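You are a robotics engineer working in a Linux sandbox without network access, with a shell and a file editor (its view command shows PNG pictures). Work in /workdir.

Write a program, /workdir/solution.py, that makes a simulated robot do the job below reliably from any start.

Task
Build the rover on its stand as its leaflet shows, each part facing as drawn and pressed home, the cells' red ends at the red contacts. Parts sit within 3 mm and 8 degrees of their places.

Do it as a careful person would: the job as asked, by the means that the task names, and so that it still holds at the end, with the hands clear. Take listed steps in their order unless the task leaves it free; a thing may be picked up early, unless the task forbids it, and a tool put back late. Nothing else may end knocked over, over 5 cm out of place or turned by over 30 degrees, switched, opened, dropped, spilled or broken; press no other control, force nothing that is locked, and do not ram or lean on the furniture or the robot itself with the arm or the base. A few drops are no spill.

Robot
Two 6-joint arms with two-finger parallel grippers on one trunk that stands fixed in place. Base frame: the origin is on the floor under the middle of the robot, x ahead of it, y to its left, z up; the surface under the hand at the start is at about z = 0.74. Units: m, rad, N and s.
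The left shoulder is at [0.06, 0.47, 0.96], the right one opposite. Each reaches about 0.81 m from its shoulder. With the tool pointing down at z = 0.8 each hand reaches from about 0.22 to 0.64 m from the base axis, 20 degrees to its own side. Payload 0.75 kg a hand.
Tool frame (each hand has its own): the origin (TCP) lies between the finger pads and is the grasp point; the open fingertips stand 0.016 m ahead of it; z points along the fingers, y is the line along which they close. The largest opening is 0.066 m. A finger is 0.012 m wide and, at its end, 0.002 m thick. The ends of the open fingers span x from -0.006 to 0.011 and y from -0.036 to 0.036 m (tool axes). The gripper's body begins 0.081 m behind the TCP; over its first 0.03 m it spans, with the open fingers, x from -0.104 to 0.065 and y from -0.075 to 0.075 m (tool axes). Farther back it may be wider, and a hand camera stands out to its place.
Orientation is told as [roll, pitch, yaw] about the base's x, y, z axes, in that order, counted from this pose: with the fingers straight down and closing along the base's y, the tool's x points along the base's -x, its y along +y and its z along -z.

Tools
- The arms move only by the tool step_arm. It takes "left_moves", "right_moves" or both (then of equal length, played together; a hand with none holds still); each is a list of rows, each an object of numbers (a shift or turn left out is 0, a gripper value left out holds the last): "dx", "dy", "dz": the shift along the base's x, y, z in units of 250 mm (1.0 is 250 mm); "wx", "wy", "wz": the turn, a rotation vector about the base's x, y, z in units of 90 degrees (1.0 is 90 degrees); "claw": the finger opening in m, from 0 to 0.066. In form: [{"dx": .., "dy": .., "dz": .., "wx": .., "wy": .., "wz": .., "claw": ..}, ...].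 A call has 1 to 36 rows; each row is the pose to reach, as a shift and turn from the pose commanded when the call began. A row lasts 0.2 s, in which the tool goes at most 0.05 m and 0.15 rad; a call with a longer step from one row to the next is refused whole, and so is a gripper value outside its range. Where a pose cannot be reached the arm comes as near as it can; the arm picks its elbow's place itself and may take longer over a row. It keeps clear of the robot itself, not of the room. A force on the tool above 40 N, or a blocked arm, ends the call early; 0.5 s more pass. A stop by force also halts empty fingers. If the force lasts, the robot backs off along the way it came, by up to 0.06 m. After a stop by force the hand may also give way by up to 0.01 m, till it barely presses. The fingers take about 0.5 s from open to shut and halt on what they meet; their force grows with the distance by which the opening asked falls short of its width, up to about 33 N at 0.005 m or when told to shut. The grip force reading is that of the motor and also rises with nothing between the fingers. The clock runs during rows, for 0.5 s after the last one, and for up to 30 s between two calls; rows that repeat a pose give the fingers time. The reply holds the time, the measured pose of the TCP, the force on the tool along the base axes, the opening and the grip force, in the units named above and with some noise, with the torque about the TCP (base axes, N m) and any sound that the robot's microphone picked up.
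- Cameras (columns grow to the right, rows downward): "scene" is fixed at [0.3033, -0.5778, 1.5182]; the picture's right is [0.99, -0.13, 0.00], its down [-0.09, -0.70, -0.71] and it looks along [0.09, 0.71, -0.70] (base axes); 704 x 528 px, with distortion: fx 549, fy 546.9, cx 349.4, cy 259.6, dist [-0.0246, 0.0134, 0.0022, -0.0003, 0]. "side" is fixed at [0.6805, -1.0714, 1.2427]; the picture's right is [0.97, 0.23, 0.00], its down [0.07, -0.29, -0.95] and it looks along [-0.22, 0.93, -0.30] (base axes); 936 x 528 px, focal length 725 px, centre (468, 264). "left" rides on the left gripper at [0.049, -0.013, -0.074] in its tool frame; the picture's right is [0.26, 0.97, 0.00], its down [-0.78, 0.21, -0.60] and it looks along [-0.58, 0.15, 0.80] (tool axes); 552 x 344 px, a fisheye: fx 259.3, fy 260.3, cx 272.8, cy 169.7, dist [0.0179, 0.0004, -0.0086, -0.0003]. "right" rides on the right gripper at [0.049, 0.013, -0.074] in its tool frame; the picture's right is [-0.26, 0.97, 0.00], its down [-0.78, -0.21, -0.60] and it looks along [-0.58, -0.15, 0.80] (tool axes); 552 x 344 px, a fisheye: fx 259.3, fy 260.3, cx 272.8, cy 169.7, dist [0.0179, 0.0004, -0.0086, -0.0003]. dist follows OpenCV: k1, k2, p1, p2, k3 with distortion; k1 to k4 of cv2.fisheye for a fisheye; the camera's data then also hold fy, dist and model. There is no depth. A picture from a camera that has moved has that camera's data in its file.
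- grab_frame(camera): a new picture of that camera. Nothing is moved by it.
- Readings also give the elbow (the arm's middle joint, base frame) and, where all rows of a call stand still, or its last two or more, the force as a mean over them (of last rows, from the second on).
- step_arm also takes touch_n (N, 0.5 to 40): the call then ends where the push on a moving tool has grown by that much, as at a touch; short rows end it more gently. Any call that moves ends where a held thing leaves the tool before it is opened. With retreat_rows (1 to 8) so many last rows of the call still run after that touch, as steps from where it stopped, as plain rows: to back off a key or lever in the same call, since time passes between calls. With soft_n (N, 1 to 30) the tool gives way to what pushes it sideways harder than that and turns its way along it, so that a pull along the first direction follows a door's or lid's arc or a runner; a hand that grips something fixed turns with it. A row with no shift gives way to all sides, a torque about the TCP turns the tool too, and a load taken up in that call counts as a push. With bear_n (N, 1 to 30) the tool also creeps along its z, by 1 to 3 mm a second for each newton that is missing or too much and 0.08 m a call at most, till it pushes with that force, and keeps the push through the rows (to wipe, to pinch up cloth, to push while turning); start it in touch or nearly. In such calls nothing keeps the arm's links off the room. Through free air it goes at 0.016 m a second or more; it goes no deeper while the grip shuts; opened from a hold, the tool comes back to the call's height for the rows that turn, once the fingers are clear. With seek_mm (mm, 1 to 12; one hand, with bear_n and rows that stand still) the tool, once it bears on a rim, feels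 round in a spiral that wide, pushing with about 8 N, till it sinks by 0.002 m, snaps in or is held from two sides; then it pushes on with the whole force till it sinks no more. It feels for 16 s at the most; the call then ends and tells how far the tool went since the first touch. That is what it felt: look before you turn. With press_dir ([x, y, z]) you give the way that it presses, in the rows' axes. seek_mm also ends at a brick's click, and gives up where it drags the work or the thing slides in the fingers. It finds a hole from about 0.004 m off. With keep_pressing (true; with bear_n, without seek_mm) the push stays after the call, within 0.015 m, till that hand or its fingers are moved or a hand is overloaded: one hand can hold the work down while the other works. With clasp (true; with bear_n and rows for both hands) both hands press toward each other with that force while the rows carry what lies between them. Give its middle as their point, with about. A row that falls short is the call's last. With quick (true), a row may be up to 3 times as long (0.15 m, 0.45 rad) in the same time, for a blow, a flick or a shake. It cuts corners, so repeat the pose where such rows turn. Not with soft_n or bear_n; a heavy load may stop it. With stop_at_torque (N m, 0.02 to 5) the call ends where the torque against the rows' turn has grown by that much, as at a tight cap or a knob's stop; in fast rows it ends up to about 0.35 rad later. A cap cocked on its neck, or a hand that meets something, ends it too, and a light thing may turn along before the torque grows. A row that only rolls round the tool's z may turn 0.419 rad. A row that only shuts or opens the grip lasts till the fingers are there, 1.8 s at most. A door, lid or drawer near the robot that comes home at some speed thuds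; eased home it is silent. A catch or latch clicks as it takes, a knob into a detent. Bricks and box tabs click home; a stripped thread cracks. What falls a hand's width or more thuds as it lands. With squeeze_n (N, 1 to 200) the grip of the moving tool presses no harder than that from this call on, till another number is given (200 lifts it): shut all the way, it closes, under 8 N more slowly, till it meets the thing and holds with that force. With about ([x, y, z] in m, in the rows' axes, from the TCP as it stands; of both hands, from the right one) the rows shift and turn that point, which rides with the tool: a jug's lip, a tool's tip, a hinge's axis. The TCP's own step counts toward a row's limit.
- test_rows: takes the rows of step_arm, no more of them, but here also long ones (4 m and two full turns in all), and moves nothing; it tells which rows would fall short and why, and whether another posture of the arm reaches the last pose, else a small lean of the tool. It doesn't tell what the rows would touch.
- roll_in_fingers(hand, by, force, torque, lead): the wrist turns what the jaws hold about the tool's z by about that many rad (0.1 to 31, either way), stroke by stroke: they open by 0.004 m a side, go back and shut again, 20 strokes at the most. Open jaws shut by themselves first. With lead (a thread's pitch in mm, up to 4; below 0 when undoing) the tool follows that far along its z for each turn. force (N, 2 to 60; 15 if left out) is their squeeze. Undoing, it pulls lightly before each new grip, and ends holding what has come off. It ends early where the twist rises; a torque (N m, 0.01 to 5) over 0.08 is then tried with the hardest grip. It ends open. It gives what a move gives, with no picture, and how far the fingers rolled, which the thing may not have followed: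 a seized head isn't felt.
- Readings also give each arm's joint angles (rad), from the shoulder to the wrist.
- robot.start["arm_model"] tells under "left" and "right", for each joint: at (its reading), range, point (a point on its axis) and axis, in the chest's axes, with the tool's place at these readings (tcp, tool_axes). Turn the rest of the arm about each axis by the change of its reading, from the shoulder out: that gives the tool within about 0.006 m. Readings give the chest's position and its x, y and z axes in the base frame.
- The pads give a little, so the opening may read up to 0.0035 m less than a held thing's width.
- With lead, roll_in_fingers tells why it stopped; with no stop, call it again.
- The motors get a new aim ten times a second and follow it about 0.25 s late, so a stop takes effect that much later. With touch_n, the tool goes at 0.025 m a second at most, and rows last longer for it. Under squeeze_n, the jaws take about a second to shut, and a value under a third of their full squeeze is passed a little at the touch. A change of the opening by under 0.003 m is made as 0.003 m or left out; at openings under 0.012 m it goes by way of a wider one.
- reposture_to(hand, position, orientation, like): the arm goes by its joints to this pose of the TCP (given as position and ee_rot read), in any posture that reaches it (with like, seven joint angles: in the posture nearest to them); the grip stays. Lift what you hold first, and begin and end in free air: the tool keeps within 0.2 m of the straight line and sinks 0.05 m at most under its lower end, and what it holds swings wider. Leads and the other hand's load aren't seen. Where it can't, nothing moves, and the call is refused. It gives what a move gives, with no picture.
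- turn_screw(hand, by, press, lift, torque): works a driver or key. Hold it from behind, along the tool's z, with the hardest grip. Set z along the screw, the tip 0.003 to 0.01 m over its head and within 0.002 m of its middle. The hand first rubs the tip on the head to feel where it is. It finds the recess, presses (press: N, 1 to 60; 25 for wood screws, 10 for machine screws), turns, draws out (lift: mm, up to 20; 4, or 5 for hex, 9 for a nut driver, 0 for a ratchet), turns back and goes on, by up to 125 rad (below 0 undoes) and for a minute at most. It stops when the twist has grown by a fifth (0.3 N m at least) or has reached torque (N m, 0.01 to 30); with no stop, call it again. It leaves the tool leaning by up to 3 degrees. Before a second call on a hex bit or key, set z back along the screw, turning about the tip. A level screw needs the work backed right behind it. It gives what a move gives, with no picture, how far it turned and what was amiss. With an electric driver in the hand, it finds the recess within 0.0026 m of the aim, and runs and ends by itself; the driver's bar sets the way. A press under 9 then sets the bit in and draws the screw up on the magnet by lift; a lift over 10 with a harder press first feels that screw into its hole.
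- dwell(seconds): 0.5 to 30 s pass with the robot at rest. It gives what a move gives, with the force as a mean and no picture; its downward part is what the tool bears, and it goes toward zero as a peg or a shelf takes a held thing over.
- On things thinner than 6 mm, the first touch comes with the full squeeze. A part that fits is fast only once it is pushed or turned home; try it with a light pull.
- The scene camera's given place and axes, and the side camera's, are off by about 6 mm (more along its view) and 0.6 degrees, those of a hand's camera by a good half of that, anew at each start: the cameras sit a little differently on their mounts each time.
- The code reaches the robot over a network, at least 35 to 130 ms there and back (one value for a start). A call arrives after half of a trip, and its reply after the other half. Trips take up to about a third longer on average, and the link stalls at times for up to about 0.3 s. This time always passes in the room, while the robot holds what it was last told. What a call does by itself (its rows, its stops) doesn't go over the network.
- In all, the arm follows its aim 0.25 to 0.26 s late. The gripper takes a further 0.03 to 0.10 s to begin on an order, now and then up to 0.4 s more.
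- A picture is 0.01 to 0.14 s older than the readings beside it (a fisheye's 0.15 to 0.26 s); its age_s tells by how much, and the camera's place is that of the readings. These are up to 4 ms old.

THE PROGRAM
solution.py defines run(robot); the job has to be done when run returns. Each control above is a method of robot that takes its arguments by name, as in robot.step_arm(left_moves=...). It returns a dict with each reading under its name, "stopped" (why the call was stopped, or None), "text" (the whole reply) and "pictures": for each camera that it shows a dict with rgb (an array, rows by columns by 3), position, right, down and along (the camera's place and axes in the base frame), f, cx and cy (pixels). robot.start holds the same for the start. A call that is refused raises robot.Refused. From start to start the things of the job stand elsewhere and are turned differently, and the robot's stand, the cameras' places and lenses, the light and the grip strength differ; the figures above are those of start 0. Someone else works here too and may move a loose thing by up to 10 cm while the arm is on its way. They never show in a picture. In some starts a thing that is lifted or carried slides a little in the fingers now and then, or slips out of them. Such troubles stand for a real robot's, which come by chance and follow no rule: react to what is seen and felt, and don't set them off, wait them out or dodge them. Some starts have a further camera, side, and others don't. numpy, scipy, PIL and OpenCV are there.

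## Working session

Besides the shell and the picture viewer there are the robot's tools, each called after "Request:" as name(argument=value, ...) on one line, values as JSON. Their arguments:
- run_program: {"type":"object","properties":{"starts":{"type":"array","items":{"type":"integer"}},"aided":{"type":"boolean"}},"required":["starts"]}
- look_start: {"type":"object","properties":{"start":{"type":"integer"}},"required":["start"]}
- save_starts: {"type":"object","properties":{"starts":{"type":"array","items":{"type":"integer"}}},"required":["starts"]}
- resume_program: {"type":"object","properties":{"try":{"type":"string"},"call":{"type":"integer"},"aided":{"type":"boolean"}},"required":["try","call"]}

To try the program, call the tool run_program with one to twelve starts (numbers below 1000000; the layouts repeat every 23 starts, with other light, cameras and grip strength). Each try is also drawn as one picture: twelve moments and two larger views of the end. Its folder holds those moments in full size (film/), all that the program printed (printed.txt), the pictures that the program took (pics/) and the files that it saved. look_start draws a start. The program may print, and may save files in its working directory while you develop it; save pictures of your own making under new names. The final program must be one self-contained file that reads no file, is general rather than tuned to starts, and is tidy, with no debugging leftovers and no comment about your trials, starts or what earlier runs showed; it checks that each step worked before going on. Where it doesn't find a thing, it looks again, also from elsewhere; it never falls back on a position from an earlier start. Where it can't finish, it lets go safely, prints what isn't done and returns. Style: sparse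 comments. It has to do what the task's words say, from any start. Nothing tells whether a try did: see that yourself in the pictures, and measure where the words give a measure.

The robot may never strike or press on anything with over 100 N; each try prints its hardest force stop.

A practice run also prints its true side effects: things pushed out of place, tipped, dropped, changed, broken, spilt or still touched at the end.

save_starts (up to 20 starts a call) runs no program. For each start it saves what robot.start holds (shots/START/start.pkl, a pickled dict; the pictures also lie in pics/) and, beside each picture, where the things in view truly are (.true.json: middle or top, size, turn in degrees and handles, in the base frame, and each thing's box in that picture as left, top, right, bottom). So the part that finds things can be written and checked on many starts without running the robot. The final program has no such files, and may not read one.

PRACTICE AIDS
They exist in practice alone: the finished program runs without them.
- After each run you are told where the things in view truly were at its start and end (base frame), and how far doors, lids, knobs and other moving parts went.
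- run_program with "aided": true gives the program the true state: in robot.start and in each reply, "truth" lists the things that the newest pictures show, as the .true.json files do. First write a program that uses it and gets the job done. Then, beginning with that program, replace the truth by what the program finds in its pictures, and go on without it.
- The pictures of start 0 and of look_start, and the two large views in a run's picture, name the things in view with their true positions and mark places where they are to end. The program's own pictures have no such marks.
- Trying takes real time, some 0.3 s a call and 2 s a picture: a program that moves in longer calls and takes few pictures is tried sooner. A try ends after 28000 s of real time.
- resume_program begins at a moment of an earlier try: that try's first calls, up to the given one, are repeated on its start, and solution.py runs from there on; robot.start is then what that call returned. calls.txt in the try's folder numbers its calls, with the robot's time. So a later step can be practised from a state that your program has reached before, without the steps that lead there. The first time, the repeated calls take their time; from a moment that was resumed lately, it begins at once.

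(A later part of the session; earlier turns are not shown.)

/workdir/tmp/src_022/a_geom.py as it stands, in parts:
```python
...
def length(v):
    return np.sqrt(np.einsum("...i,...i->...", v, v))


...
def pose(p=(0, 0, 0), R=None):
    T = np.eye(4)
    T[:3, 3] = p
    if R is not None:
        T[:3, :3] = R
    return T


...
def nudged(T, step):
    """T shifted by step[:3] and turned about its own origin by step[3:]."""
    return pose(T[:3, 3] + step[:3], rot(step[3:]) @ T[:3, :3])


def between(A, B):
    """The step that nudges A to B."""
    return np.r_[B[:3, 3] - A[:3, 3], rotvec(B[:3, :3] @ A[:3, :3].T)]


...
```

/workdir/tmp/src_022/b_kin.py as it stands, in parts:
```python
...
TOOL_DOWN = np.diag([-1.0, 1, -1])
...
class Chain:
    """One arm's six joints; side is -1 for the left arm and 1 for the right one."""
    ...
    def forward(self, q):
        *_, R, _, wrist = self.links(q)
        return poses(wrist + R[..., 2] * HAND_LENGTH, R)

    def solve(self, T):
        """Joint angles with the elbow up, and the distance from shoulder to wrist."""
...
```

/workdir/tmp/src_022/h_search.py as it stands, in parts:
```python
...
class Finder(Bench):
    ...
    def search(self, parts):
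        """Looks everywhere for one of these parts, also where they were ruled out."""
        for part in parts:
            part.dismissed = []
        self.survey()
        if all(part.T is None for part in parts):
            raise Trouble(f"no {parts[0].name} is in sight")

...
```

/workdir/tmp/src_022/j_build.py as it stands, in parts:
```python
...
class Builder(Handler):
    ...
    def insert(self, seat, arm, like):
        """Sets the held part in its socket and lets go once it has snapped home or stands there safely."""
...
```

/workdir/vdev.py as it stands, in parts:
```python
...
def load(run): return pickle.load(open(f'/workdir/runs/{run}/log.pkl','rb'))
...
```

View /workdir/tmp/a.png

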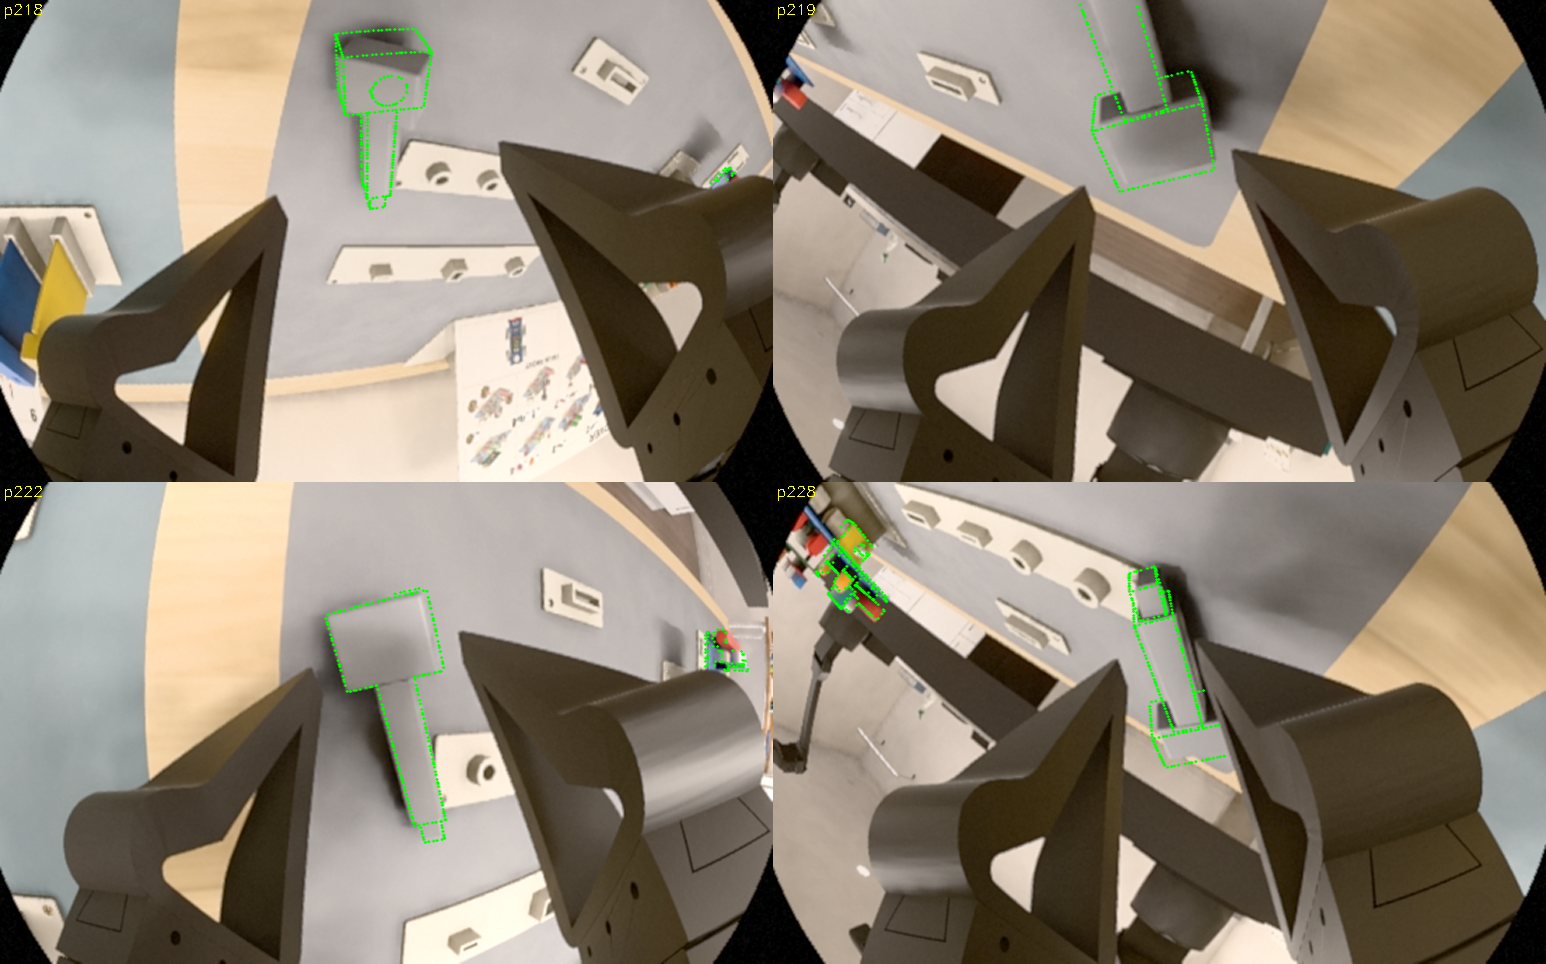

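```bash
cd /workdir; cat src/i_plan.py
```

```text
# ---------------------------------------------------------------- planning

HANDOVER, RELAY, DETOUR, SKEW = 6.0, 5.0, 25.0, 0.14
SKEWS = [(0, 0)], [(15, 0), (-15, 0), (0, 12), (0, -12)], [(a, b) for a in (-24, 0, 24) for b in (-18, 0, 18) if a or b]
OPEN, RELEASE, STANDOFF, STROKE_GAP, PLATE = 9.0, 4.0, 35.0, 9.0, 4.5
BACK = pose((0, 0, -STANDOFF))


def hardship(arm, Ts, widths, opening, obstacles, also=(), slack=0.0):
    """How awkward and how tight each tool pose is; inf where it, or it shifted in these ways, can't be taken."""
    shape = Ts.shape[:-2]
    Ts, widths = Ts.reshape(-1, 4, 4), np.broadcast_to(widths, shape).ravel()
    index = np.flatnonzero(Ts[:, 2, 3] - 110 * Ts[:, 2, 2] > 25)
    cost, q = np.full(len(Ts), np.inf), np.zeros((len(Ts), 6))
    q[index], cost[index] = arm.strain(Ts[index])
    for shift in also:
        index = np.flatnonzero(np.isfinite(cost))
        cost[index] += 0.2 * arm.strain(poses(Ts[index, :3, 3] + shift, Ts[index, :3, :3]))[1]
    for T in arm.shunned:
        cost += 3 * np.exp(-(length(Ts[:, :3, 3] - T[:3, 3]) / 25) ** 2 - 2 * ((Ts[:, :3, :3] - T[:3, :3]) ** 2).sum((1, 2)))
    room = np.full(len(Ts), 5.0)
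    for extra in (None, *{opening, 0}):
        index = np.flatnonzero(np.isfinite(cost) & (room > 0))
        for k in np.array_split(index, len(index) // 3000 + 1):
            spheres = arm.limb(q[k]) if extra is None else hand_at(Ts[k], widths[k] + extra, arm.side)
            room[k] = np.minimum(room[k], clearance(obstacles, *spheres, 5) + slack)
    return (cost + tightness(room)).reshape(shape)


def skewed(Ts, skew):
    """Tool poses turned about their pads, by angles about the vertical and about the level line across the jaws."""
    R = about(2, np.full(Ts.shape[:-2], skew[0] * DEG))
    if skew[1]:
        across = unit(np.cross(Ts[..., :3, 1], EZ)).reshape(-1, 3)
        R = R @ Rotation.from_rotvec(across * skew[1] * DEG).as_matrix().reshape(R.shape)
    R = R @ Ts[..., :3, :3]
    return poses(Ts[..., :3, :3] @ PAD + Ts[..., :3, 3] - R @ PAD, R)


def touches(arm, spots, costs, way, obstacles, avoid=None):
    """Tool poses that press the shut fingertips on one of the spots, the points that touch and the costs; best first."""
    R = np.array([swing(EZ, d) for d in sphere_points(400) if d @ way > 0.4])[:, None] @ about(2, np.arange(12) * np.pi / 6)
    # Both fingers share the push: one alone, lying at a slant, digs in.
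    R = np.tile(R[np.abs(R[..., 1] @ way) < 0.36], (len(spots), 1, 1))
    spots, costs = (np.repeat(x, len(R) // len(x), 0) for x in (spots, costs))
    tips = (1.8, 0, 16) + (4.9, 2.1, 0) * np.clip(6 * way @ R, -1, 1)
    Ts = poses(spots - (R @ tips[..., None])[..., 0], R)
    costs = costs + (np.arccos(np.clip(R[..., 2] @ way, -1, 1)) / (45 * DEG)) ** 2
    costs += hardship(arm, poses(Ts[:, :3, 3] - 3 * way, R), 0.0, 0, obstacles, [-30 * way, 25 * way])
    some = np.flatnonzero(np.isfinite(costs))
    if avoid and len(some):
        room = np.minimum(*(sphere_gap(*spheres, *avoid) for spheres in (hand_at(Ts[some], 0.0, arm.side), arm.limb(arm.strain(Ts[some])[0]))))
        costs[some] += 3 * tightness((room - 15) / 25 + 0.2)
    some = np.argsort(costs)[:np.isfinite(costs).sum()]
    return Ts[some], tips[some], costs[some]


def unsteadiness(helper, seat):
    """What it costs that the arm which is to hold the chassis down stands far from the rests."""
    return seat.overhangs * np.clip((length(RESTS - helper.chain.shoulder[:2]).min() - 690) / 5, 0, 7)


class Plan:
    """What each grasp of a part costs each arm on the way to its goal, regrasps included.

    The goal is one of several poses of the part; in this plain plan, any place on the mat."""

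    def __init__(self, bench, part):
        self.bench, self.part, self.kind, self.grasps, self.sweeps = bench, part, part.kind, part.kind.grasps, 0
        self.values = {arm: self.ending(arm, self.grasps.Ts, self.grasps.widths).min(1) for arm in bench.arms}

    def ending(self, arm, Gs, widths, slack=0.0):
        """The cost of bringing the part to each of its goals with each grasp."""
        return np.minimum(lying_cost(self.kind, Gs, widths), RELAY)[:, None]

    def things(self, *but):
        return [body for body in self.bench.obstacles(self.part, *but) if body[0] is not BENCH]

    def worth(self, arm):
        return self.values[arm] + self.grasps.costs

    def takers(self, arm, G, width):
        """Grasps with which the other arm could take the part over: costs, indices and poses in the part's frame."""
        taker, grasps, symmetries = self.bench.other(arm), self.grasps, self.kind.symmetries
        index = grasps.best(self.worth(taker), 600 // len(symmetries))
        index = np.union1d(index, np.argsort(self.worth(taker))[:600 // len(symmetries)])
        Gs, index = (symmetries @ grasps.Ts[index, None]).reshape(-1, 4, 4), index.repeat(len(symmetries))
        facing = Gs[:, :3, 2] @ G[:3, 2]
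        cost = HANDOVER + self.worth(taker)[index] + 1.5 * (1 + facing) ** 2
        keep = np.flatnonzero(np.isfinite(cost) & (facing < 0.3) & ~self.kind.edgewise(Gs))
        keep = keep[np.argsort(cost[keep])[:450]]
        mine, sizes = hand_at(np.array([G, G]), np.array([width - 2, width + RELEASE]), arm.side)
        room = sphere_gap(*hand_at(Gs[keep], grasps.widths[index[keep]] + OPEN / 2, taker.side), mine.reshape(-1, 3), np.tile(sizes, 2) + 2)
        # Jaws that close the same way must not reach in between each other.
        mine, sizes = hand_at(G, np.array(0.0), arm.side)
        nested = (np.abs(Gs[keep, :3, 1] @ G[:3, 1]) > 0.6) & (sphere_gap(*hand_at(Gs[keep], np.array(0.0), taker.side), mine, sizes) < 3)
        cost = cost[keep] + tightness(~nested * room / 3)
        order = np.argsort(cost)[:np.isfinite(cost).sum()]
        return cost[order], index[keep[order]], Gs[keep[order]]

    def lying_value(self):
        return RELAY + min((self.worth(arm) + self.grasps.laying).min() for arm in self.values)

    def sweep(self, favourites):
        """Allows for one more regrasp."""
        lying, updates = self.lying_value(), {}
        for arm, values in self.values.items():
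            updates[arm] = np.minimum(values, lying + self.grasps.laying)
            spread = self.grasps.best(self.grasps.costs + self.grasps.laying, 24)
            for k in np.union1d(self.grasps.best(favourites[arm], 24), spread):
                if updates[arm][k] > HANDOVER + self.worth(self.bench.other(arm)).min():
                    updates[arm][k] = self.takers(arm, self.grasps.Ts[k], self.grasps.widths[k])[0].min(initial=updates[arm][k])
        self.values, self.sweeps = updates, self.sweeps + 1

    def reaching(self, arm, Ts, widths, opening):
        """What it costs to bring the open fingers from the standoff to each tool pose."""
        obstacles, widths = self.bench.obstacles(self.part), np.broadcast_to(widths, Ts.shape[:-2])
        cost = hardship(arm, Ts, widths, opening, obstacles, [25 * EZ], self.bench.leeway)
        for share in (1, 0.4):
            ok = np.isfinite(cost)
            cost[ok] += 0.2 * hardship(arm, Ts[ok] @ pose(share * BACK[:3, 3]), widths[ok] + opening, 0, obstacles, (), self.bench.leeway)
        return cost

    def picking(self, arm, T, index, skew=(0, 0)):
        """What it costs to take the part from pose T with these grasps, in each of its like poses."""
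        Ts = skewed(T @ self.kind.symmetries @ self.grasps.Ts[index, None], skew)
        cost = self.reaching(arm, Ts, self.grasps.widths[index, None], OPEN + 0.3 * np.abs(skew).sum())
        return cost + 1 + Ts[..., 2, 2] + SKEW * np.abs(skew) @ (1, 1.5)

    def hidden(self, arm, T):
        """The share of the part that the hand's camera can't see from the standoff of a tool pose."""
        eye = (T @ BACK @ arm.mount)[:3, 3]
        sight = apply(self.part.T, self.kind.skin) - eye
        return np.mean(cast(self.bench.bodies(self.part), eye, unit(sight))[0] < length(sight) - 3)

    def picks(self):
        """The ways to pick the part up, best first: cost, arm, grasp, its width and its skew."""
        everything, found = np.arange(len(self.grasps.Ts)), []
        for skews in SKEWS:
            if min((cost.min() for *_, cost in found), default=np.inf) > 3:
                found += [(arm, skew, self.picking(arm, self.part.T, everything, skew)) for arm in self.values for skew in skews]
        favourites = {arm: np.min([cost.min(1) for other, _, cost in found if other is arm], 0) + self.grasps.costs for arm in self.values}
        least = min(favourites[arm].min() for arm in self.values) + min(self.worth(arm).min() for arm in self.values)
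        while self.sweeps < 3 and min((favourites[arm] + self.values[arm]).min() for arm in self.values) > least + RELAY * (self.sweeps + 1) + 3 * self.sweeps:
            self.sweep(favourites)
        ways = []
        for arm, skew, cost in found:
            # A grasp with no known way onward still gets the part out to where it can be laid down.
            total = cost + np.minimum(self.worth(arm), self.grasps.costs + DETOUR)[:, None]
            for k in self.grasps.best(total.min(1), 12):
                for like in np.argsort(total[k])[:np.isfinite(total[k]).sum()][:7:3]:
                    ways.append((total[k, like], arm, self.kind.symmetries[like] @ self.grasps.Ts[k], self.grasps.widths[k], skew))
        ways = [(cost + 8 * self.hidden(arm, skewed(self.part.T @ G, skew)) ** 2, arm, G, width, skew)
                for cost, arm, G, width, skew in sorted(ways, key=lambda way: way[0])[:60]]
        return sorted(ways, key=lambda way: way[0])

    def meetings(self, arm, G, width):
        """Poses of the part in the air at which the other arm can take it, with that arm's grasp; best first."""
        taker, obstacles, found = self.bench.other(arm), self.bench.obstacles(self.part), []
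        costs, index, Gs = self.takers(arm, G, width)
        middle = (arm.chain.shoulder + taker.chain.shoulder) / 2 * (1, 1, 0)
        Ts = poses(middle + RANDOM.uniform((230, -200, 70), (380, 200, 260), (6000, 3)), Rotation.random(6000, random_state=RANDOM).as_matrix())
        Ts = Ts @ pose(-apply(G, PAD))
        own = arm.strain(Ts @ G)[1] + (Ts @ G)[:, 2, 3] / 200
        Ts, own = Ts[np.isfinite(own)], own[np.isfinite(own)]
        for k in np.sort(np.unique(self.grasps.family[index], return_index=True)[1])[:6]:
            wide = self.grasps.widths[index[k]]
            cost = costs[k] + own + taker.strain(Ts @ Gs[k])[1] + taker.strain(Ts @ Gs[k] @ BACK)[1]
            some = np.argsort(cost)[:min(60, np.isfinite(cost).sum())]
            for hand, grasp, gap in ((arm, G, width), (taker, Gs[k], wide)):
                centres, radii = hand_at(Ts[some] @ grasp, gap + OPEN, hand.side)
                cost[some] += tightness(clearance(obstacles, centres, radii + 25) / 10) + hardship(hand, Ts[some] @ grasp @ BACK, gap, OPEN, obstacles)
            found += [(cost[j], Ts[j], Gs[k], wide) for j in some if np.isfinite(cost[j])]
        return sorted(found, key=lambda way: way[0])

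    def lay_downs(self, arm, G, width, flat=True):
        """Costs of leaving the part on a free spot of the mat, on its safe side or on any, and these poses."""
        kind, spots = self.kind, RANDOM.uniform((-165, -360, 0), (250, 360, 0), (900, 3))
        spots = spots[clearance(self.things(), spots[:, None] + 5 * EZ, np.ones(1), 80) > self.part.shape.radius + 8]
        spots = spots[RANDOM.integers(len(spots), size=3000)]
        if flat:
            Ts = poses(spots, about(2, RANDOM.uniform(0, 2 * np.pi, len(spots)))) @ kind.lying
            Ts = Ts @ kind.symmetries[RANDOM.integers(len(kind.symmetries), size=len(Ts))]
        else:
            Ts = kind.laid(Rotation.random(len(spots), random_state=RANDOM).as_matrix(), spots)
        lifts = RANDOM.choice((0, 2.5), len(Ts))
        cost = lifts / 2 + self.reaching(arm, poses(Ts[:, :3, 3] + np.outer(lifts, EZ), Ts[:, :3, :3]) @ G, width, OPEN)
        cost += np.maximum(np.abs(spots[:, :2] - (20, 0)) - (140, 290), 0).sum(1) / 30 + np.maximum(self.bench.remoteness(spots) - 570, 0) / 30
        cost += (not flat) * (Ts[:, 2, :3] @ kind.centre + Ts[:, 2, 3]) / 3
        return cost[np.isfinite(cost)][:300], Ts[np.isfinite(cost)][:300]

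    def relays(self, arm, G, width):
        """Poses on the mat in which to leave the part for a better grasp, with their costs; best first."""
        cost, Ts = self.lay_downs(arm, G, width)
        onward = np.full(len(Ts), np.inf)
        for taker in self.values:
            index = self.grasps.best(self.worth(taker) + self.grasps.laying, 12)
            tools = Ts[:, None, None] @ self.kind.symmetries @ self.grasps.Ts[index, None]
            rough = taker.strain(tools)[1] + 2 * (1 + tools[..., 2, 2]) + np.where(tools[..., 2, 2] < -0.6, 0, np.inf)
            rough = (rough.min(2) + self.worth(taker)[index]).min(1, initial=np.inf)
            for j in np.argsort(cost + rough)[:min(12, np.isfinite(rough).sum())]:
                onward[j] = min(onward[j], (self.picking(taker, Ts[j], index).min(1) + self.worth(taker)[index]).min())
        cost = RELAY + cost + onward
        return [(cost[j], Ts[j]) for j in np.argsort(cost)[:np.isfinite(cost).sum()]]


class Seating(Plan):
    """The goals are the part's like poses in its seat."""

    def __init__(self, bench, part, seat):
        self.seat, self.goals = seat, part.kind.symmetries
        super().__init__(bench, part)

    def ending(self, arm, Gs, widths, slack=0.0):
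        seat, goal = self.seat, self.bench.rover @ self.seat.T
        Ts = goal @ self.goals @ Gs[:, None]
        reach = Ts[..., :3, :3] @ PAD + Ts[..., :3, 3] - apply(goal, self.kind.tip)
        moment, lean = np.cross(reach, seat.push), np.arccos(np.clip(Ts[..., :3, 2] @ seat.push, -1, 1))
        cost = (0.1 * np.abs((moment * Ts[..., :3, 1]).sum(-1)) + 0.04 * length(moment) + (lean / (48 * DEG)) ** 2
                + 0.03 * np.maximum(np.abs(reach @ seat.push) - 30, 0) + unsteadiness(self.bench.other(arm), seat))
        shifts = [-(seat.depth + 25) * seat.push, (10 - 15 * seat.push[2]) * seat.push]
        return cost + hardship(arm, Ts, widths[:, None], RELEASE, self.bench.obstacles(self.part), shifts, slack + self.bench.leeway / 2)


class Raking(Plan):
    """The goals are strokes in which a long part, stood on end, pushes another one to where it is easier to take."""

    def __init__(self, bench, stick, part):
        self.bench, self.part, self.goals, self.costs = bench, stick, [], []
        things = self.things(part)
        ways = [distance * rot(angle * DEG * EZ)[:, 0] for angle in range(0, 360, 15) for distance in (40, 70, 100, 130)]
        for cost, way in sorted(((self.pushing(part, things, way), way) for way in ways), key=lambda pair: pair[0]):
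            if cost < np.inf and len(self.goals) < 80 and all(length(way - other) > 40 for _, other in self.goals):
                for extra, T in self.stances(part, things, way):
                    self.goals.append((T, way))
                    self.costs.append(cost + extra)
        if not self.goals:
            raise Trouble(f"the {part.name} can't be raked in")
        super().__init__(bench, stick)

    def pushing(self, part, things, way):
        """What it costs to have a part pushed this way: less where it ends near the robot and far from other things."""
        skin, end = apply(part.T, part.skin) - self.bench.sunk(part) * EZ, part.middle + way
        shifts = [way + 45 * EZ] + [share * way + 2.5 * EZ for share in np.linspace(1, 15 / length(way), 10)]
        room, remoteness = clearance(things, skin + np.array(shifts)[:, None], np.ones(len(skin)), 40), self.bench.remoteness(end)
        if room.min() < 0 or (np.abs(end[:2] - (50, 0)) > (220, 390)).any() or remoteness > max(self.bench.remoteness(part.middle) - 15, 620):
            return np.inf
        return max(remoteness - 600, 0) / 12 + 60 / (room[:2].min() + 5) + length(way) / 100

    def stances(self, part, things, way):
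        """Costs and poses of the stick behind a part from which it is free to go that way."""
        shape, heading = self.part.shape, swing(EX, unit(way + 0.01 * EY))
        skin, centre = apply(part.T, part.skin) - self.bench.sunk(part) * EZ, apply(part.T, part.kind.centre) * (1, 1, 0)
        behind, axis = ((centre - skin) @ unit(way)).max() + STROKE_GAP, np.eye(3)[shape.half.argmax()]
        path = np.linspace(0, 1, 10)[:, None, None] * (way + STROKE_GAP * unit(way)) + 4 * EZ
        for foot, spin, tilt in itertools.product((-axis, axis), range(4), (0, 25)):
            R = rot(-tilt * DEG * EY) @ heading @ rot(spin * np.pi / 2 * EZ) @ swing(foot, -EZ)
            points = shape.points @ R.T
            sole = points[points[:, 2] < points[:, 2].min() + 8] @ heading
            toe = heading @ (sole[:, 0].max() + behind, (sole[:, 1].min() + sole[:, 1].max()) / 2, sole[:, 2].min())
            for floor in (0, PLATE)[:1 + (skin[:, 2].max() > 2 * PLATE + 1)]:
                T = pose(centre + floor * EZ - toe, R)
                if clearance(things, apply(T, self.part.skin) + path, np.ones(len(self.part.skin)), 8).min() > 3:
                    yield 15 / np.ptp(sole[:, 1]) + tilt / 25 + floor / 3, T
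                    break

    def ending(self, arm, Gs, widths, slack=0.0):
        starts, ways = map(np.array, zip(*self.goals))
        cost = np.tile(self.costs, (len(Gs), 1))
        for share in (0, 1.1, 0.5):
            g, k = np.nonzero(np.isfinite(cost))
            Ts = poses(starts[k, :3, 3] + share * ways[k], starts[k, :3, :3]) @ Gs[g]
            cost[g, k] += hardship(arm, Ts, widths[g], 0, self.bench.obstacles(self.part), [35 * EZ], slack - 3) / 2
        return cost
```

```bash
cd /workdir; grep -n "mast" runs/022_start60/dbg.txt | cut -c1-190 | tail -40; echo; grep -n -A32 "peck wheel 0" runs/022_start65/dbg.txt | cut -c1-200 | sed -n 1,100p
```

```text
15:  78 c41 p17 identify mast [ 8. 56.  5.] [0.1 0.1] 4
16:  78 c41 p17 identify mast [  16. -332.    5.] [0.6 0.5] 4
17:  78 c41 p17 identify mast [-32.  56.   5.] [0.1 0. ] 4
18:  78 c41 p17 identify mast [48. 56.  5.] [0.2 0.2] 4
19:  78 c41 p17 identify mast [-116.   -4.    5.] [0.1 0.1] 4
20:  78 c41 p17 identify mast [ -44. -380.    5.] [0.5 0.5] 4
21:  78 c41 p17 identify mast [88. 48.  5.] [0.1 0.1] 4
344:1557 c937 p217 examine mast [0.5 0.4 0.4] [np.float64(0.41262533757251735)] (np.float64(4.171506528895854), np.float64(0.8653003036180458))
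345:1561 c939 p218 examine mast [0.4 0.3 0.3] [np.float64(0.31361867740402655)] (np.float64(4.451443608871326), np.float64(2.4300461626345085))
346:1561 c939 p218 lies mast 357.4 84.9 0
347:1561 c939 p218 pick mast right cost 7.6 (0, 0) 34.0 [-1.   0.   0.3] [-2.  0. 93.] sunk -3.1 
348:1583 c950 p219 !! the fingers can't get round the mast
349:1589 c954 p221 examine mast [0.6 0.5 0.5] [np.float64(0.4697782514581536)] (np.float64(4.538734603631986), np.float64(0.04090931574916392))
350:1589 c954 p221 lies mast 358.1 84.6 0
351:1589 c954 p221 pick mast right cost 7.5 (0, 0) 34.0 [-1.   0.   0.3] [-2.  0. 93.] sunk -3.4 
352:1607 c964 p222 !! the fingers can't get round the mast
353:1612 c968 p224 examine mast [0.7 0.5 0.4] [np.float64(0.5416052958484858)] (np.float64(2.3065529661317843), np.float64(0.11909922763132244))
354:1612 c968 p224 lies mast 357.2 86.4 0
355:1612 c968 p224 pick mast right cost 8.5 (0, 0) 13.2 [-1.   0.   0.3] [ 0.  0. 18.] sunk -4.1 
356:1633 c982 p225 !! the fingers can't get round the mast
357:1638 c986 p227 examine mast [0.7 0.5 0.5] [np.float64(0.5042377434909846)] (np.float64(3.703044011554965), np.float64(0.04618766046721665))
358:1638 c986 p227 lies mast 356.9 84.7 0
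359:1638 c986 p227 pick mast right cost 8.6 (0, 0) 13.2 [-1.   0.   0.3] [ 0.  0. 18.] sunk -3.0 
360:1663 c1000 p228 !! the fingers can't get round the mast
361:1670 c1004 p230 examine mast [0.5 0.5 0.5] [np.float64(0.46961505334200704)] (np.float64(3.2462671509709584), np.float64(0.03761840275901712))
362:1674 c1006 p231 examine mast [0.5 0.3 0.3] [np.float64(0.3214026736022949)] (np.float64(4.052079461047964), np.float64(0.16044587787828693))
363:1674 c1006 p231 lies mast 357.6 85.3 0
364:1674 c1006 p231 pick mast right cost 9.5 (0, 0) 13.2 [-1.   0.   0.3] [ 0.   0.  55.5] sunk -3.3 
365:1697 c1017 p232 closed mast [ 0.4 -0.4] gap 13.0 of 13.2 32.9
366:1698 c1019 p233 grip mast 0.81 gap 13.0 [-1.2  0.9 -0.   0.1 -0.4  1.1] 
367:1698 c1019 p233 next mast right [('finish', inf), ('hand_over', 9.4)]
368:1710 c1023 p234 grip mast 0.68 gap 13.0 [-0.5 -0.3 -1.1  0.2  1.3 -1. ] 
369:1733 c1037 p235 closed mast [ 1.2 -0.4] gap 33.0 of 34.0 32.9
370:1742 c1042 p236 grip mast 1.02 gap 33.0 [ 9.5 -0.7 -2.2 -0.6  7.9 -1.2] 
371:1742 c1042 p236 next mast left [('finish', 3.1)]
372:1756 c1046 p237 grip mast 0.45 gap 33.0 [-3.3  0.3  1.1 -0.2 -1.8 -0.4] 
374:1762 c1050 p239 watch mast 0.63 gap 33.0 [-0.8 -0.3  1.8  2.9 -1.1  3.7] 
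375:1765 c1053 p241 watch mast 0.70 gap 33.0 [-0.9 -0.3  0.8  0.8 -1.6  0.6] 
376:1765 c1053 p241 peck mast 0
385:1787 c1072 p244 after mast True 2 0.53 [-2.9  1.1 -0. ] 4.5 w [4.7 4. ] rss 482

348:1698 c1047 p239 peck wheel 0
349-1704 c1052 p239   feel [ 1.1 -9.7 -0.4] push 6.6 [-7.2 -7.9  4.3]
350-1705 c1053 p239   feel [-0.8 -7.   0.4] push 0.9 [ 3.1 -2.2  0.2]
351-1709 c1054 p239   feel [-0.8 -3.9  1. ] push 1.3 [ 2.1 -2.6  0.1]
352-1710 c1055 p239   press [-0.2  1.   0.6] push 4.8 [ 7.  -6.1  0.2] 0
353-1711 c1056 p239   press [-0.   2.9  1.6] push 13.0 [  3.3 -14.3   0.2] 0
354-1711 c1057 p239   ~ stopped in row 3 (right hand): the arm was blocked; the commanded pose is now the measured one stopped in row 3 (right hand): the arm was blocked; the commanded pose is now the
355-1713 c1058 p239   press [0.3 3.  1.4] push -1.5 [0.1 0.2 0.2] 0
356-1713 c1059 p239   ~ stopped in row 5 (right hand): the arm was blocked; the commanded pose is now the measured one stopped in row 5 (right hand): the arm was blocked; the commanded pose is now the
357-1716 c1060 p239   press [0.2 3.1 1.3] push -1.7 [1.4 0.4 0.4] 0
358-1716 c1061 p239   ~ stopped in row 5 (right hand): the arm was blocked; the commanded pose is now the measured one stopped in row 5 (right hand): the arm was blocked; the commanded pose is now the
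359-1718 c1062 p239   press [0.6 3.5 2.1] push 0.6 [ 0.2 -1.9  0. ] 0
360-1718 c1063 p239   ~ stopped in row 5 (right hand): the arm was blocked; the commanded pose is now the measured one stopped in row 5 (right hand): the arm was blocked; the commanded pose is now the
361-1721 c1064 p239   press [0.5 3.4 2.2] push -1.0 [ 0.7 -0.3  0.9] 0
362-1721 c1065 p239   ~ stopped in row 5 (right hand): the arm was blocked; the commanded pose is now the measured one stopped in row 5 (right hand): the arm was blocked; the commanded pose is now the
363-1723 c1066 p239   press [1.1 3.7 2.8] push 1.0 [-2.7 -2.3  0.4] 0
364-1730 c1068 p239   eyes 273.3100276280696 84.30782217926767
365-1730 c1069 p240 slid 0.6
366-1730 c1070 p241 watch wheel 1.02 gap 53.8 [ 0.9  0.3 -1.  -0.6  1.8  0.8] 
367-1730 c1070 p241 unsnapped wheel [-0.4 -1.5  3.7 -2.4 -0.8  0.4]
368-1743 c1074 p241   eyes 212.178001499026 121.24776128883008
369-1743 c1076 p243 watch wheel 1.39 gap 53.8 [-0.7 -0.1  1.1  0.9 -0.3 -1.9] 
370-1743 c1076 p243 peck wheel 1
371-1751 c1083 p243   feel [ 0.2 -9.6 -0.2] push 6.3 [-7.8 -7.8  3.8]
372-1752 c1084 p243   feel [-2.4 -4.6  0.8] push 2.0 [ 0.3 -3.5 -0.4]
373-1754 c1085 p243   press [ 0.1  3.2 -0.1] push 5.2 [ 5.8 -6.7  0.3] 0
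374-1754 c1086 p243   ~ stopped in row 4 (right hand): the arm was blocked; the commanded pose is now the measured one stopped in row 4 (right hand): the arm was blocked; the commanded pose is now the
375-1756 c1087 p243   press [0.9 4.5 0.3] push 1.4 [-1.7 -2.9 -0.2] 0
376-1756 c1088 p243   ~ stopped in row 5 (right hand): the arm was blocked; the commanded pose is now the measured one stopped in row 5 (right hand): the arm was blocked; the commanded pose is now the
377-1758 c1089 p243   press [0.8 4.3 0.2] push -1.1 [-0.5 -0.4 -0.4] 0
378-1758 c1090 p243   ~ stopped in row 5 (right hand): the arm was blocked; the commanded pose is now the measured one stopped in row 5 (right hand): the arm was blocked; the commanded pose is now the
379-1761 c1091 p243   press [0.7 4.1 0.7] push -3.7 [ 3.2  2.2 -0.4] 0
380-1761 c1092 p243   ~ stopped in row 5 (right hand): the arm was blocked; the commanded pose is now the measured one stopped in row 5 (right hand): the arm was blocked; the commanded pose is now the
--
417:1834 c1139 p253 peck wheel 0
418-1844 c1149 p253   feel [ 0.7 -0.9 -0.5] push 10.5 [ -9.8 -12.2   6.3]
419-1846 c1150 p253   press [0.1 0.1 0.3] push 18.7 [ -8.2 -20.4   4.1] 0
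420-1846 c1151 p253   ~ stopped in row 4 (right hand): the arm was blocked; the commanded pose is now the measured one heard: snap | stopped in row 4 (right hand): the arm was blocked; the commanded p
421-1848 c1152 p253   press [-0.5  0.7  0.4] push -1.8 [-0.1  0.1 -0.1] 1
422-1852 c1156 p255 slid 0.3
423-1852 c1157 p256 after wheel True 1 1.01 [ 0.2  0.1 -0.4] 0.4 w [5.1] rss 607
424-1863 c1162 p258 examine wheel [1.3 1.3 1.2] [] (np.float64(2.330564087858056), np.float64(0.03871506293185615))
425-1863 c1162 p258 lies wheel 305.0 0.8 0
426-1863 c1162 p258 pick wheel left cost 2.5 (0, 0) 55.4 [-0.5 -0.3 -0.8] [0. 0. 0.] sunk -1.0 
427-1878 c1174 p259 closed wheel [ 0.3 -0.3] gap 53.2 of 55.4 32.9
428-1880 c1176 p260 grip wheel 1.18 gap 53.2 [-0.1  0.1 -1.1  0.1  0.1 -0.1] 
429-1880 c1176 p260 next wheel left [('finish', 2.6)]
430-1893 c1179 p261 grip wheel 1.22 gap 53.2 [ 0.2 -0.  -0.5 -0.  -0.  -0. ] 
431-1900 c1181 p261   eyes 214.61418865912543 97.82864436918246
432-1900 c1183 p263 watch wheel 1.24 gap 53.2 [ 0.8 -0.4 -1.8 -0.5 -0.2 -0.5] 
433:1900 c1183 p263 peck wheel 0
434-1910 c1193 p263   feel [ 0.8 -0.4  0.1] push 2.7 [ 2.4 -6.6 -4.4]
435-1912 c1194 p263   press [ 0.1  0.2 -0.4] push 9.3 [  1.4 -13.2  -2.4] 0
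436-1913 c1195 p263   press [ 0.2  0.6 -0.8] push 15.4 [  0.  -19.3  -1. ] 0
437-1913 c1196 p263   ~ None heard: snap
438-1915 c1196 p263   press [ 0.   1.5 -1.3] push 18.2 [ -1.6 -22.1  -2.1] 1
439-1919 c1202 p266 slid 0.2
440-1919 c1202 p266 after wheel True 1 1.61 [ 0.1  0.  -0. ] 0.5 w [5.] rss 607
441-1936 c1208 p268 examine wheel [1.4 1.3 1.3] [] (np.float64(2.7608881572225967), np.float64(0.05459586482748847))
442-1936 c1208 p268 lies wheel 207.6 0.4 0
443-1936 c1208 p268 pick wheel left cost 1.2 (0, 0) 55.4 [ 0.7 -0.7  0. ] [0. 0. 0.] sunk -0.4 
444-1949 c1219 p269 closed wheel [-0.  -0.4] gap 53.8 of 55.4 33.3
445-1951 c1221 p270 grip wheel 1.08 gap 53.8 [-0.5  0.1 -0.3 -0.2 -0.2 -0.4] 
446-1951 c1221 p270 next wheel left [('finish', 0.9)]
447-1954 c1223 p271 grip wheel 1.06 gap 53.8 [ 0.  -0.  -0.1 -0.3  0.1 -0.2] 
448-1960 c1225 p271   eyes 212.09611326103462 47.788086761800194
449-1960 c1227 p273 watch wheel 1.23 gap 53.8 [ 0.  -0.  -0.   0.6  0.2  0.8] 
450:1960 c1227 p273 peck wheel 0
451-1969 c1235 p273   feel [ 1.   9.5 -0.6] push 4.1 [-3.1  4.7  0.5]
452-1971 c1236 p273   feel [-1.3  2.1  1.2] push 0.8 [ 5.   1.4 -4.3]
453-1972 c1237 p273   press [-0.2 -1.8  0.5] push 8.6 [ 0.6  9.2 -3.1] 0
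454-1974 c1238 p273   press [ 0.1 -2.3  0.5] push 17.1 [-1.  17.7 -0.8] 0
455-1974 c1239 p273   ~ stopped in row 3 (left hand): the arm was blocked; the commanded pose is now the measured one stopped in row 3 (left hand): the arm was blocked; the commanded pose is now the m
456-1976 c1240 p273   press [ 0.7 -0.9 -0.4] push -0.4 [ 2.1  0.2 -3. ] 0
457-1976 c1241 p273   ~ stopped in row 5 (left hand): the arm was blocked; the commanded pose is now the measured one heard: snap | stopped in row 5 (left hand): the arm was blocked; the commanded pos
458-1978 c1242 p273   press [ 0.7 -2.4 -0. ] push 0.4 [-1.  1. -5.] 1
459-1981 c1245 p274 slid -0.2
460-1981 c1247 p276 after wheel True 2 1.15 [-0.4 -0.3 -0.3] 0.1 w [5.2 6.4] rss 607
461-1994 c1252 p278 examine wheel [1.1 1.1 1. ] [] (np.float64(2.746652127079078), np.float64(0.009565805178823432))
462-1994 c1252 p278 lies wheel 285.3 0.3 0
463-1994 c1252 p278 pick wheel left cost 1.0 (0, 0) 55.4 [-0.5  0.9 -0.1] [0. 0. 0.] sunk -1.0 
464-2010 c1263 p279 closed wheel [-0.1  0.2] gap 53.8 of 55.4 33.0
465-2011 c1265 p280 grip wheel 1.92 gap 53.8 [-0.4  0.  -0.2  0.1 -0.4  1.5] 
466-2011 c1265 p280 next wheel left [('finish', 0.5)]
467-2015 c1267 p281 grip wheel 1.76 gap 53.8 [ 0.   0.  -0.1  0.3  0.  -1.3] 
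468-2022 c1269 p281   eyes 218.17561794078 101.4547524219706
469-2022 c1271 p283 grip wheel 1.62 gap 53.8 [ 0.   0.  -0.   0.4  0.5 -1. ] BLIND
470:2022 c1271 p283 peck wheel 0
471-2033 c1282 p283   feel [ 0.6  0.5 -0.3] push 1.3 [-2.3  1.8  1.3]
472-2035 c1283 p283   press [-0.4 -0.5  0.6] push 12.9 [-0.8 13.4  0.6] 0
473-2036 c1284 p283   press [-0.5 -0.8  0.9] push 19.7 [-0.4 20.2  0.5] 0
474-2036 c1285 p283   ~ None heard: snap
475-2037 c1285 p283   press [-1.  -2.   0.9] push 22.2 [ 0.6 22.7 -1.4] 1
```

```bash
cd /workdir; sed -n 1,60p V.py; grep -c blocked runs/02[0-2]*/dbg.txt
```

```text
import pickle,json,time,sys,glob,os,re
for _f in sorted(glob.glob('/workdir/src/*.py')): exec(compile(open(_f).read(),_f,'exec'))
def dbg(*a): print(*a)
def dbg_match(*a): pass
dbg_step=dbg_sight=dbg_match
np.set_printoptions(precision=2,suppress=True,linewidth=170)
def start(s): return pickle.load(open(f'/workdir/shots/{s}/start.pkl','rb'))
def gam(rgb,g=.65): return (255*(rgb/255.)**g).astype(np.uint8)
def overlay(p,outlines,sc=3,box=None,g=.65):
    im=cv2.resize(gam(p.rgb,g),None,fx=sc,fy=sc,interpolation=cv2.INTER_CUBIC)
    for o in outlines:
        w=getattr(o,'weights',np.ones(len(o.pixels)))
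        for (u,v),a in zip(o.pixels,w): cv2.circle(im,(int(((u+.5)*sc-.5)*16),int(((v+.5)*sc-.5)*16)),13,(0,255,0) if a>.4 else (255,0,255),-1,cv2.LINE_AA,4)
    if box is not None: im=im[max(0,int(box[1]*sc)):int(box[3]*sc),max(0,int(box[0]*sc)):int(box[2]*sc)]
    return im
def around(p,shape,T,size=300,outl=None,pad=1.15,text='',draw=True):
    X=apply(T,shape.middle); c=p.project(X)[0]; r=pad*shape.radius*p.focal[0]/np.linalg.norm(X-p.T[:3,3])+4; k=size/(2*r)
    M=np.array([[k,0,size/2-k*c[0]],[0,k,size/2-k*c[1]]]); im=cv2.warpAffine(gam(p.rgb),M,(size,size),flags=cv2.INTER_CUBIC)
    if draw:
        o=outl or Outline(p,shape,T,[b for b in p.bodies if b[0] is not shape or apart(b[1],T)[0]>8],max(1.5,5/k)); w=getattr(o,'weights',np.ones(len(o.pixels)))
        for uv,a in zip(o.pixels@M[:,:2].T+M[:,2],w): cv2.circle(im,tuple((uv*16).astype(int)),13,(0,255,0) if a>.4 else (255,0,255),-1,cv2.LINE_AA,4)
    if text: cv2.putText(im,text,(3,14),0,.45,(0,0,0),3); cv2.putText(im,text,(3,14),0,.45,(255,255,0),1)
    return im
def sheet(ims,nc,out='/workdir/tmp/a.png'):
    H=max(i.shape[0] for i in ims); W=max(i.shape[1] for i in ims)
    ims=[np.pad(i,((0,H-i.shape[0]),(0,W-i.shape[1]),(0,0))) for i in ims]
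    while len(ims)%nc: ims.append(ims[0]*0)
    cv2.imwrite(out,np.vstack([np.hstack(ims[i:i+nc]) for i in range(0,len(ims),nc)])[...,::-1])
def truth0(s):
    T={}
    for f in glob.glob(f'/workdir/shots/{s%23}/pics/000_*.true.json'):
        for t in json.load(open(f))['things']: T[(t['name'],tuple(t['centre']))]=t
    return list(T.values())
def centre(s):
    w=min([t['centre'] for t in truth0(s) if t['name']=='rover wheel'],key=lambda c:c[1])
    return np.array([w[0]*1000-93,w[1]*1000-172,740])
def ang(step): return np.array(step)*[1,1,1,57.3,57.3,57.3]
class Replay:
    def __init__(s,run):
        D=s.D=pickle.load(open(f'/workdir/runs/{run}/log.pkl','rb')); s.dz=pose((0,0,-2.4*run.startswith('010'))); s.log=D['log']; s.n=int(run.split('start')[1]); s.c=centre(s.n); s.cal=[]
        for k,a in enumerate(D['arms']):
            c=Calibration(Chain(2*k-1,a['shoulder'],a['heading'])); S=a['sightings']; c.add(*S[0]); c.sightings=list(S[:-1]); c.add(*S[-1]); c.add(*c.sightings.pop()); s.cal.append(c)
        T=D['easel']; s.fixed=STATION+[(LEAFLET,T),(LEAFLET_FOOT,T@inv(LEAFLET_LEAN))]
        s.racked=[(CELL,pose((-115.7+40*k,159.8,4))) for k in range(2)]+[(WHEEL,pose((92.2,171+46*k,31))) for k in range(4)]
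    def pic(s,i,extra=[]):
        e=s.log[i]; p=Picture(e['data']); tools=[s.dz@c.predict(q)[0] for c,q in zip(s.cal,e['q'])]
        k={'left':0,'right':1}.get(e['cam']); T=s.dz@s.D['scene'] if k is None else tools[k]@s.D['arms'][k]['mount']
        p.hands=[(finger_shape(round(g) or -2),t) for g,t in zip(e['gap'],tools)]
        return p.posed(T,s.fixed+s.racked+extra+p.hands)
CELL,WHEEL=Shape(cell()),Shape(wheel())
NAMES={'rover computer':'computer','rover heat sink':'heat sink','motor board':'motor board','rover fuse':'fuse','rover lamp':'lamp','laser scanner':'scanner','camera mast':'mast','range sensor':'range sensor','rover bumper':'bumper','rover wheel':'wheel','rover cell':'cell'}
def groups(R):
    G={}
    for i,e in enumerate(R.log):
        if isinstance(e['tag'],tuple) and e['tag'][0] in NAMES: G.setdefault((NAMES[e['tag'][0]],tuple(e['tag'][1])),[]).append(i)
    return G
class FakeRobot:
    def __init__(s,n): s.start=start(n)
def offline(run, cls=None):
    """A bench with a replay's calibration and parts found from its pictures."""
runs/022_start46/dbg.txt:2
runs/022_start50/dbg.txt:4
runs/022_start52/dbg.txt:1
runs/022_start54/dbg.txt:2
runs/022_start56/dbg.txt:5
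runs/022_start60/dbg.txt:4
runs/022_start65/dbg.txt:19
runs/022_start66/dbg.txt:1
```

```bash
cd /workdir; cat > tmp/blk.py <<'E'
import sys; sys.path.insert(0,'/workdir')
from V import *
rows=[]
for run in sorted(glob.glob('/workdir/runs/022_*'))+sorted(glob.glob('/workdir/runs/021_*')):
    try: D=pickle.load(open(run+'/log.pkl','rb'))
    except Exception: continue
    calls=[c for c in D['calls'] if c[1] is not None]; aims=D['aims']
    prev=None
    for (k,r),aim in zip(calls,aims):
        name='left' if 'left_moves' in k else 'right'; i=name=='right'; side=2*i-1
        ch=Chain(side,np.array([60,-470*side,960.]))
        A=ch.forward(aim[i]); mv=k[name+'_moves']
        meas=pose(np.array(r[name+'_position'])*1000,Rotation.from_euler('xyz',r[name+'_ee_rot']).as_matrix()@TOOL_DOWN)
        n=len(mv)
        blocked=bool(r['stopped'] and 'blocked' in r['stopped'])
        if blocked: n=int(re.search(r'row (\d+)',r['stopped']).group(1))
        def cmd(j):
            m=mv[j-1]; return nudged(A,np.array([m[x] for x in ('dx','dy','dz','wx','wy','wz')])*(250,250,250,np.pi/2,np.pi/2,np.pi/2))
        C=cmd(n); e=between(meas,C)
        qc=ch.solve(C)[0]; qm=ch.solve(meas)[0]
        if blocked or length(e[:3])>28:
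            rows.append((blocked,length(e[:3]),length(e[3:])*57.3,(qc-qm)*1e3,r[name+'_ft_force'],run[-11:],n,len(mv),length(between(meas,cmd(max(n-1,1)))[:3]),length(between(meas,cmd(max(n-2,1)))[:3])))
rows.sort(key=lambda r:r[1])
np.set_printoptions(precision=0)
for r in rows: print('B' if r[0] else ' ','%.0f (%.0f %.0f) %.1f'%(r[1],r[8],r[9],r[2]),r[3],np.array(r[4]),r[5],r[6],r[7])
E
OMP_NUM_THREADS=1 python tmp/blk.py > tmp/blk.txt; wc -l tmp/blk.txt; grep -c ^B tmp/blk.txt; grep ^B tmp/blk.txt | awk 'NR%2==0' | cut -c1-120; grep -v ^B tmp/blk.txt | tail -25| cut -c1-120
```

```text
346 tmp/blk.txt
38
B 73 (73 73) 8.1 [130. -13. -19.  20.  27.  -5.] [ 0.  1. -2.] 022_start56 4 4
B 79 (79 79) 7.4 [147. -21. -10.  35.   8.   5.] [-2. -0.  0.] 022_start50 4 4
B 86 (86 80) 8.0 [150. -28.  -6.  36.   7.  -1.] [ 0. -1. -0.] 022_start46 3 4
B 87 (87 87) 7.4 [140. -36. -18.  45.  -3.   6.] [ 1. -1. -0.] 022_start54 4 4
B 91 (91 91) 8.6 [145. -22. -21.  27.  14.  -8.] [ 2.  2. -1.] 022_start54 4 4
B 92 (92 92) 8.3 [132. -10. -12.  12.  19.  -7.] [1. 1. 1.] 022_start65 4 4
B 94 (94 94) 8.5 [134. -19. -13.  13.  19.  -1.] [ 0.  0. -0.] 022_start65 4 4
B 96 (96 96) 8.8 [155. -26. -17.  25.   9.   0.] [2. 1. 0.] 022_start56 5 5
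B 100 (100 100) 9.0 [166. -22. -16.  44.   1.  -4.] [ 1. -2. -2.] 022_start65 5 5
B 102 (102 102) 8.4 [148. -36. -27.  41.  -3.  -0.] [-1.  1.  0.] 022_start56 4 4
B 106 (106 98) 9.2 [173. -27. -19.  53.   3.   1.] [ 1. -1. -2.] 022_start65 3 4
B 113 (114 122) 9.6 [161. -32. -18.  33.  11.  -7.] [ 2.  1. -1.] 022_start65 5 17
B 116 (121 122) 9.8 [163. -36. -22.  35.  12.  -7.] [1. 1. 0.] 022_start65 5 17
B 118 (118 108) 10.4 [169. -23. -20.  29.  19.  -8.] [ 0.  1. -1.] 022_start65 3 4
B 120 (120 110) 10.7 [168. -27. -30.  23.  25.   2.] [1. 0. 0.] 022_start65 3 4
B 124 (124 124) 10.6 [176. -33. -21.  19.  17.   8.] [1. 1. 0.] 022_start65 5 5
B 127 (127 127) 11.0 [183. -30. -22.  16.  15.   5.] [0. 1. 0.] 022_start65 5 5
B 133 (133 133) 11.5 [191. -32. -23.   6.  16.  15.] [ 1.  1. -0.] 022_start65 5 5
B 139 (139 115) 12.1 [199. -34. -21.  21.  16.  -2.] [-0.  0.  0.] 022_start65 5 6
  64 (64 64) 6.5 [ -2.  69.  34. -41.   2.   6.] [-3. -1. 33.] 021_start25 4 4
  64 (64 64) 6.5 [ -1.  68.  35. -45.   1.   7.] [-3. -2. 34.] 021_start25 20 20
  64 (64 64) 5.3 [ 90. -27. -13.  40.   2. -13.] [ 2. 19. -3.] 022_start52 4 4
  65 (65 65) 5.6 [ 98. -14.  -1.  27.   1.  -9.] [-2. 16.  2.] 022_start60 4 4
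  67 (67 67) 6.7 [113. -20. -18.  25.   8. -11.] [ -2. -18.   2.] 022_start66 4 4
  67 (67 67) 6.2 [ 96. -11.  -5.   8.  14.  -6.] [ 6. -7.  0.] 022_start65 4 4
  68 (68 68) 6.3 [ 94. -18. -19.  -0.  17.   9.] [ 7. -6.  0.] 022_start65 4 4
  68 (68 68) 8.3 [-116.  -18.    5.   14.   27.    1.] [ -2. -22.  -2.] 022_start65 4 4
  68 (68 68) 6.4 [108. -17. -22.  16.  10.   1.] [  0. -18.   1.] 022_start54 4 4
  70 (70 70) 9.5 [-121.   -4.   18.   32.   30.    2.] [ -1. -24.   2.] 022_start46 4 4
  71 (71 71) 6.9 [124. -14. -17.  25.  11.  -2.] [ 2. 21.  0.] 022_start56 4 4
  71 (71 71) 6.7 [124. -24.  -4.  31.   8.  -2.] [ 2. 19. -1.] 022_start46 4 4
  71 (71 71) 6.4 [121. -33. -18.  37.  -1.   1.] [ 3. 23. -2.] 022_start60 4 4
  71 (71 71) 6.1 [112. -33. -17.  40.  -1.   7.] [ 1. 18. -2.] 022_start54 4 4
  74 (74 74) 5.4 [ 96. -25. -26.   9.   5.  18.] [ 2. 12.  2.] 022_start66 4 4
  75 (75 75) 6.4 [114. -12. -17.  24.   3.  -3.] [-2. 21.  3.] 022_start50 4 4
  76 (76 76) 6.3 [111. -30. -17.  23.   1.   2.] [ 3. 15.  2.] 022_start56 4 4
  77 (77 77) 7.7 [123. -16. -20.  20.  21.  -7.] [ -1. -20.   0.] 022_start60 4 4
  79 (79 79) 7.6 [-120.  -17.    9.  -37.   20.   16.] [  2. -20.  -1.] 022_start46 4 4
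  80 (80 80) 7.2 [130. -24. -20.  35.   5.   2.] [-1. 18. -1.] 022_start65 4 4
  81 (81 81) 6.1 [109. -23. -10.  21. -10.  -4.] [-1. 22.  5.] 022_start52 4 4
  84 (84 84) 7.4 [126. -16. -34.  25.   9.   3.] [ 0. 25. -0.] 022_start66 4 4
  90 (90 90) 8.2 [128. -18. -17.  16.  17.  -8.] [  4. -14.  -0.] 022_start65 4 4
  92 (92 92) 8.4 [127. -24. -24.  16.  22.   1.] [  3. -14.   0.] 022_start65 4 4
  95 (95 95) 7.5 [122. -32. -30.  30.  -0.   1.] [ 4. 16. -4.] 022_start66 4 4
```

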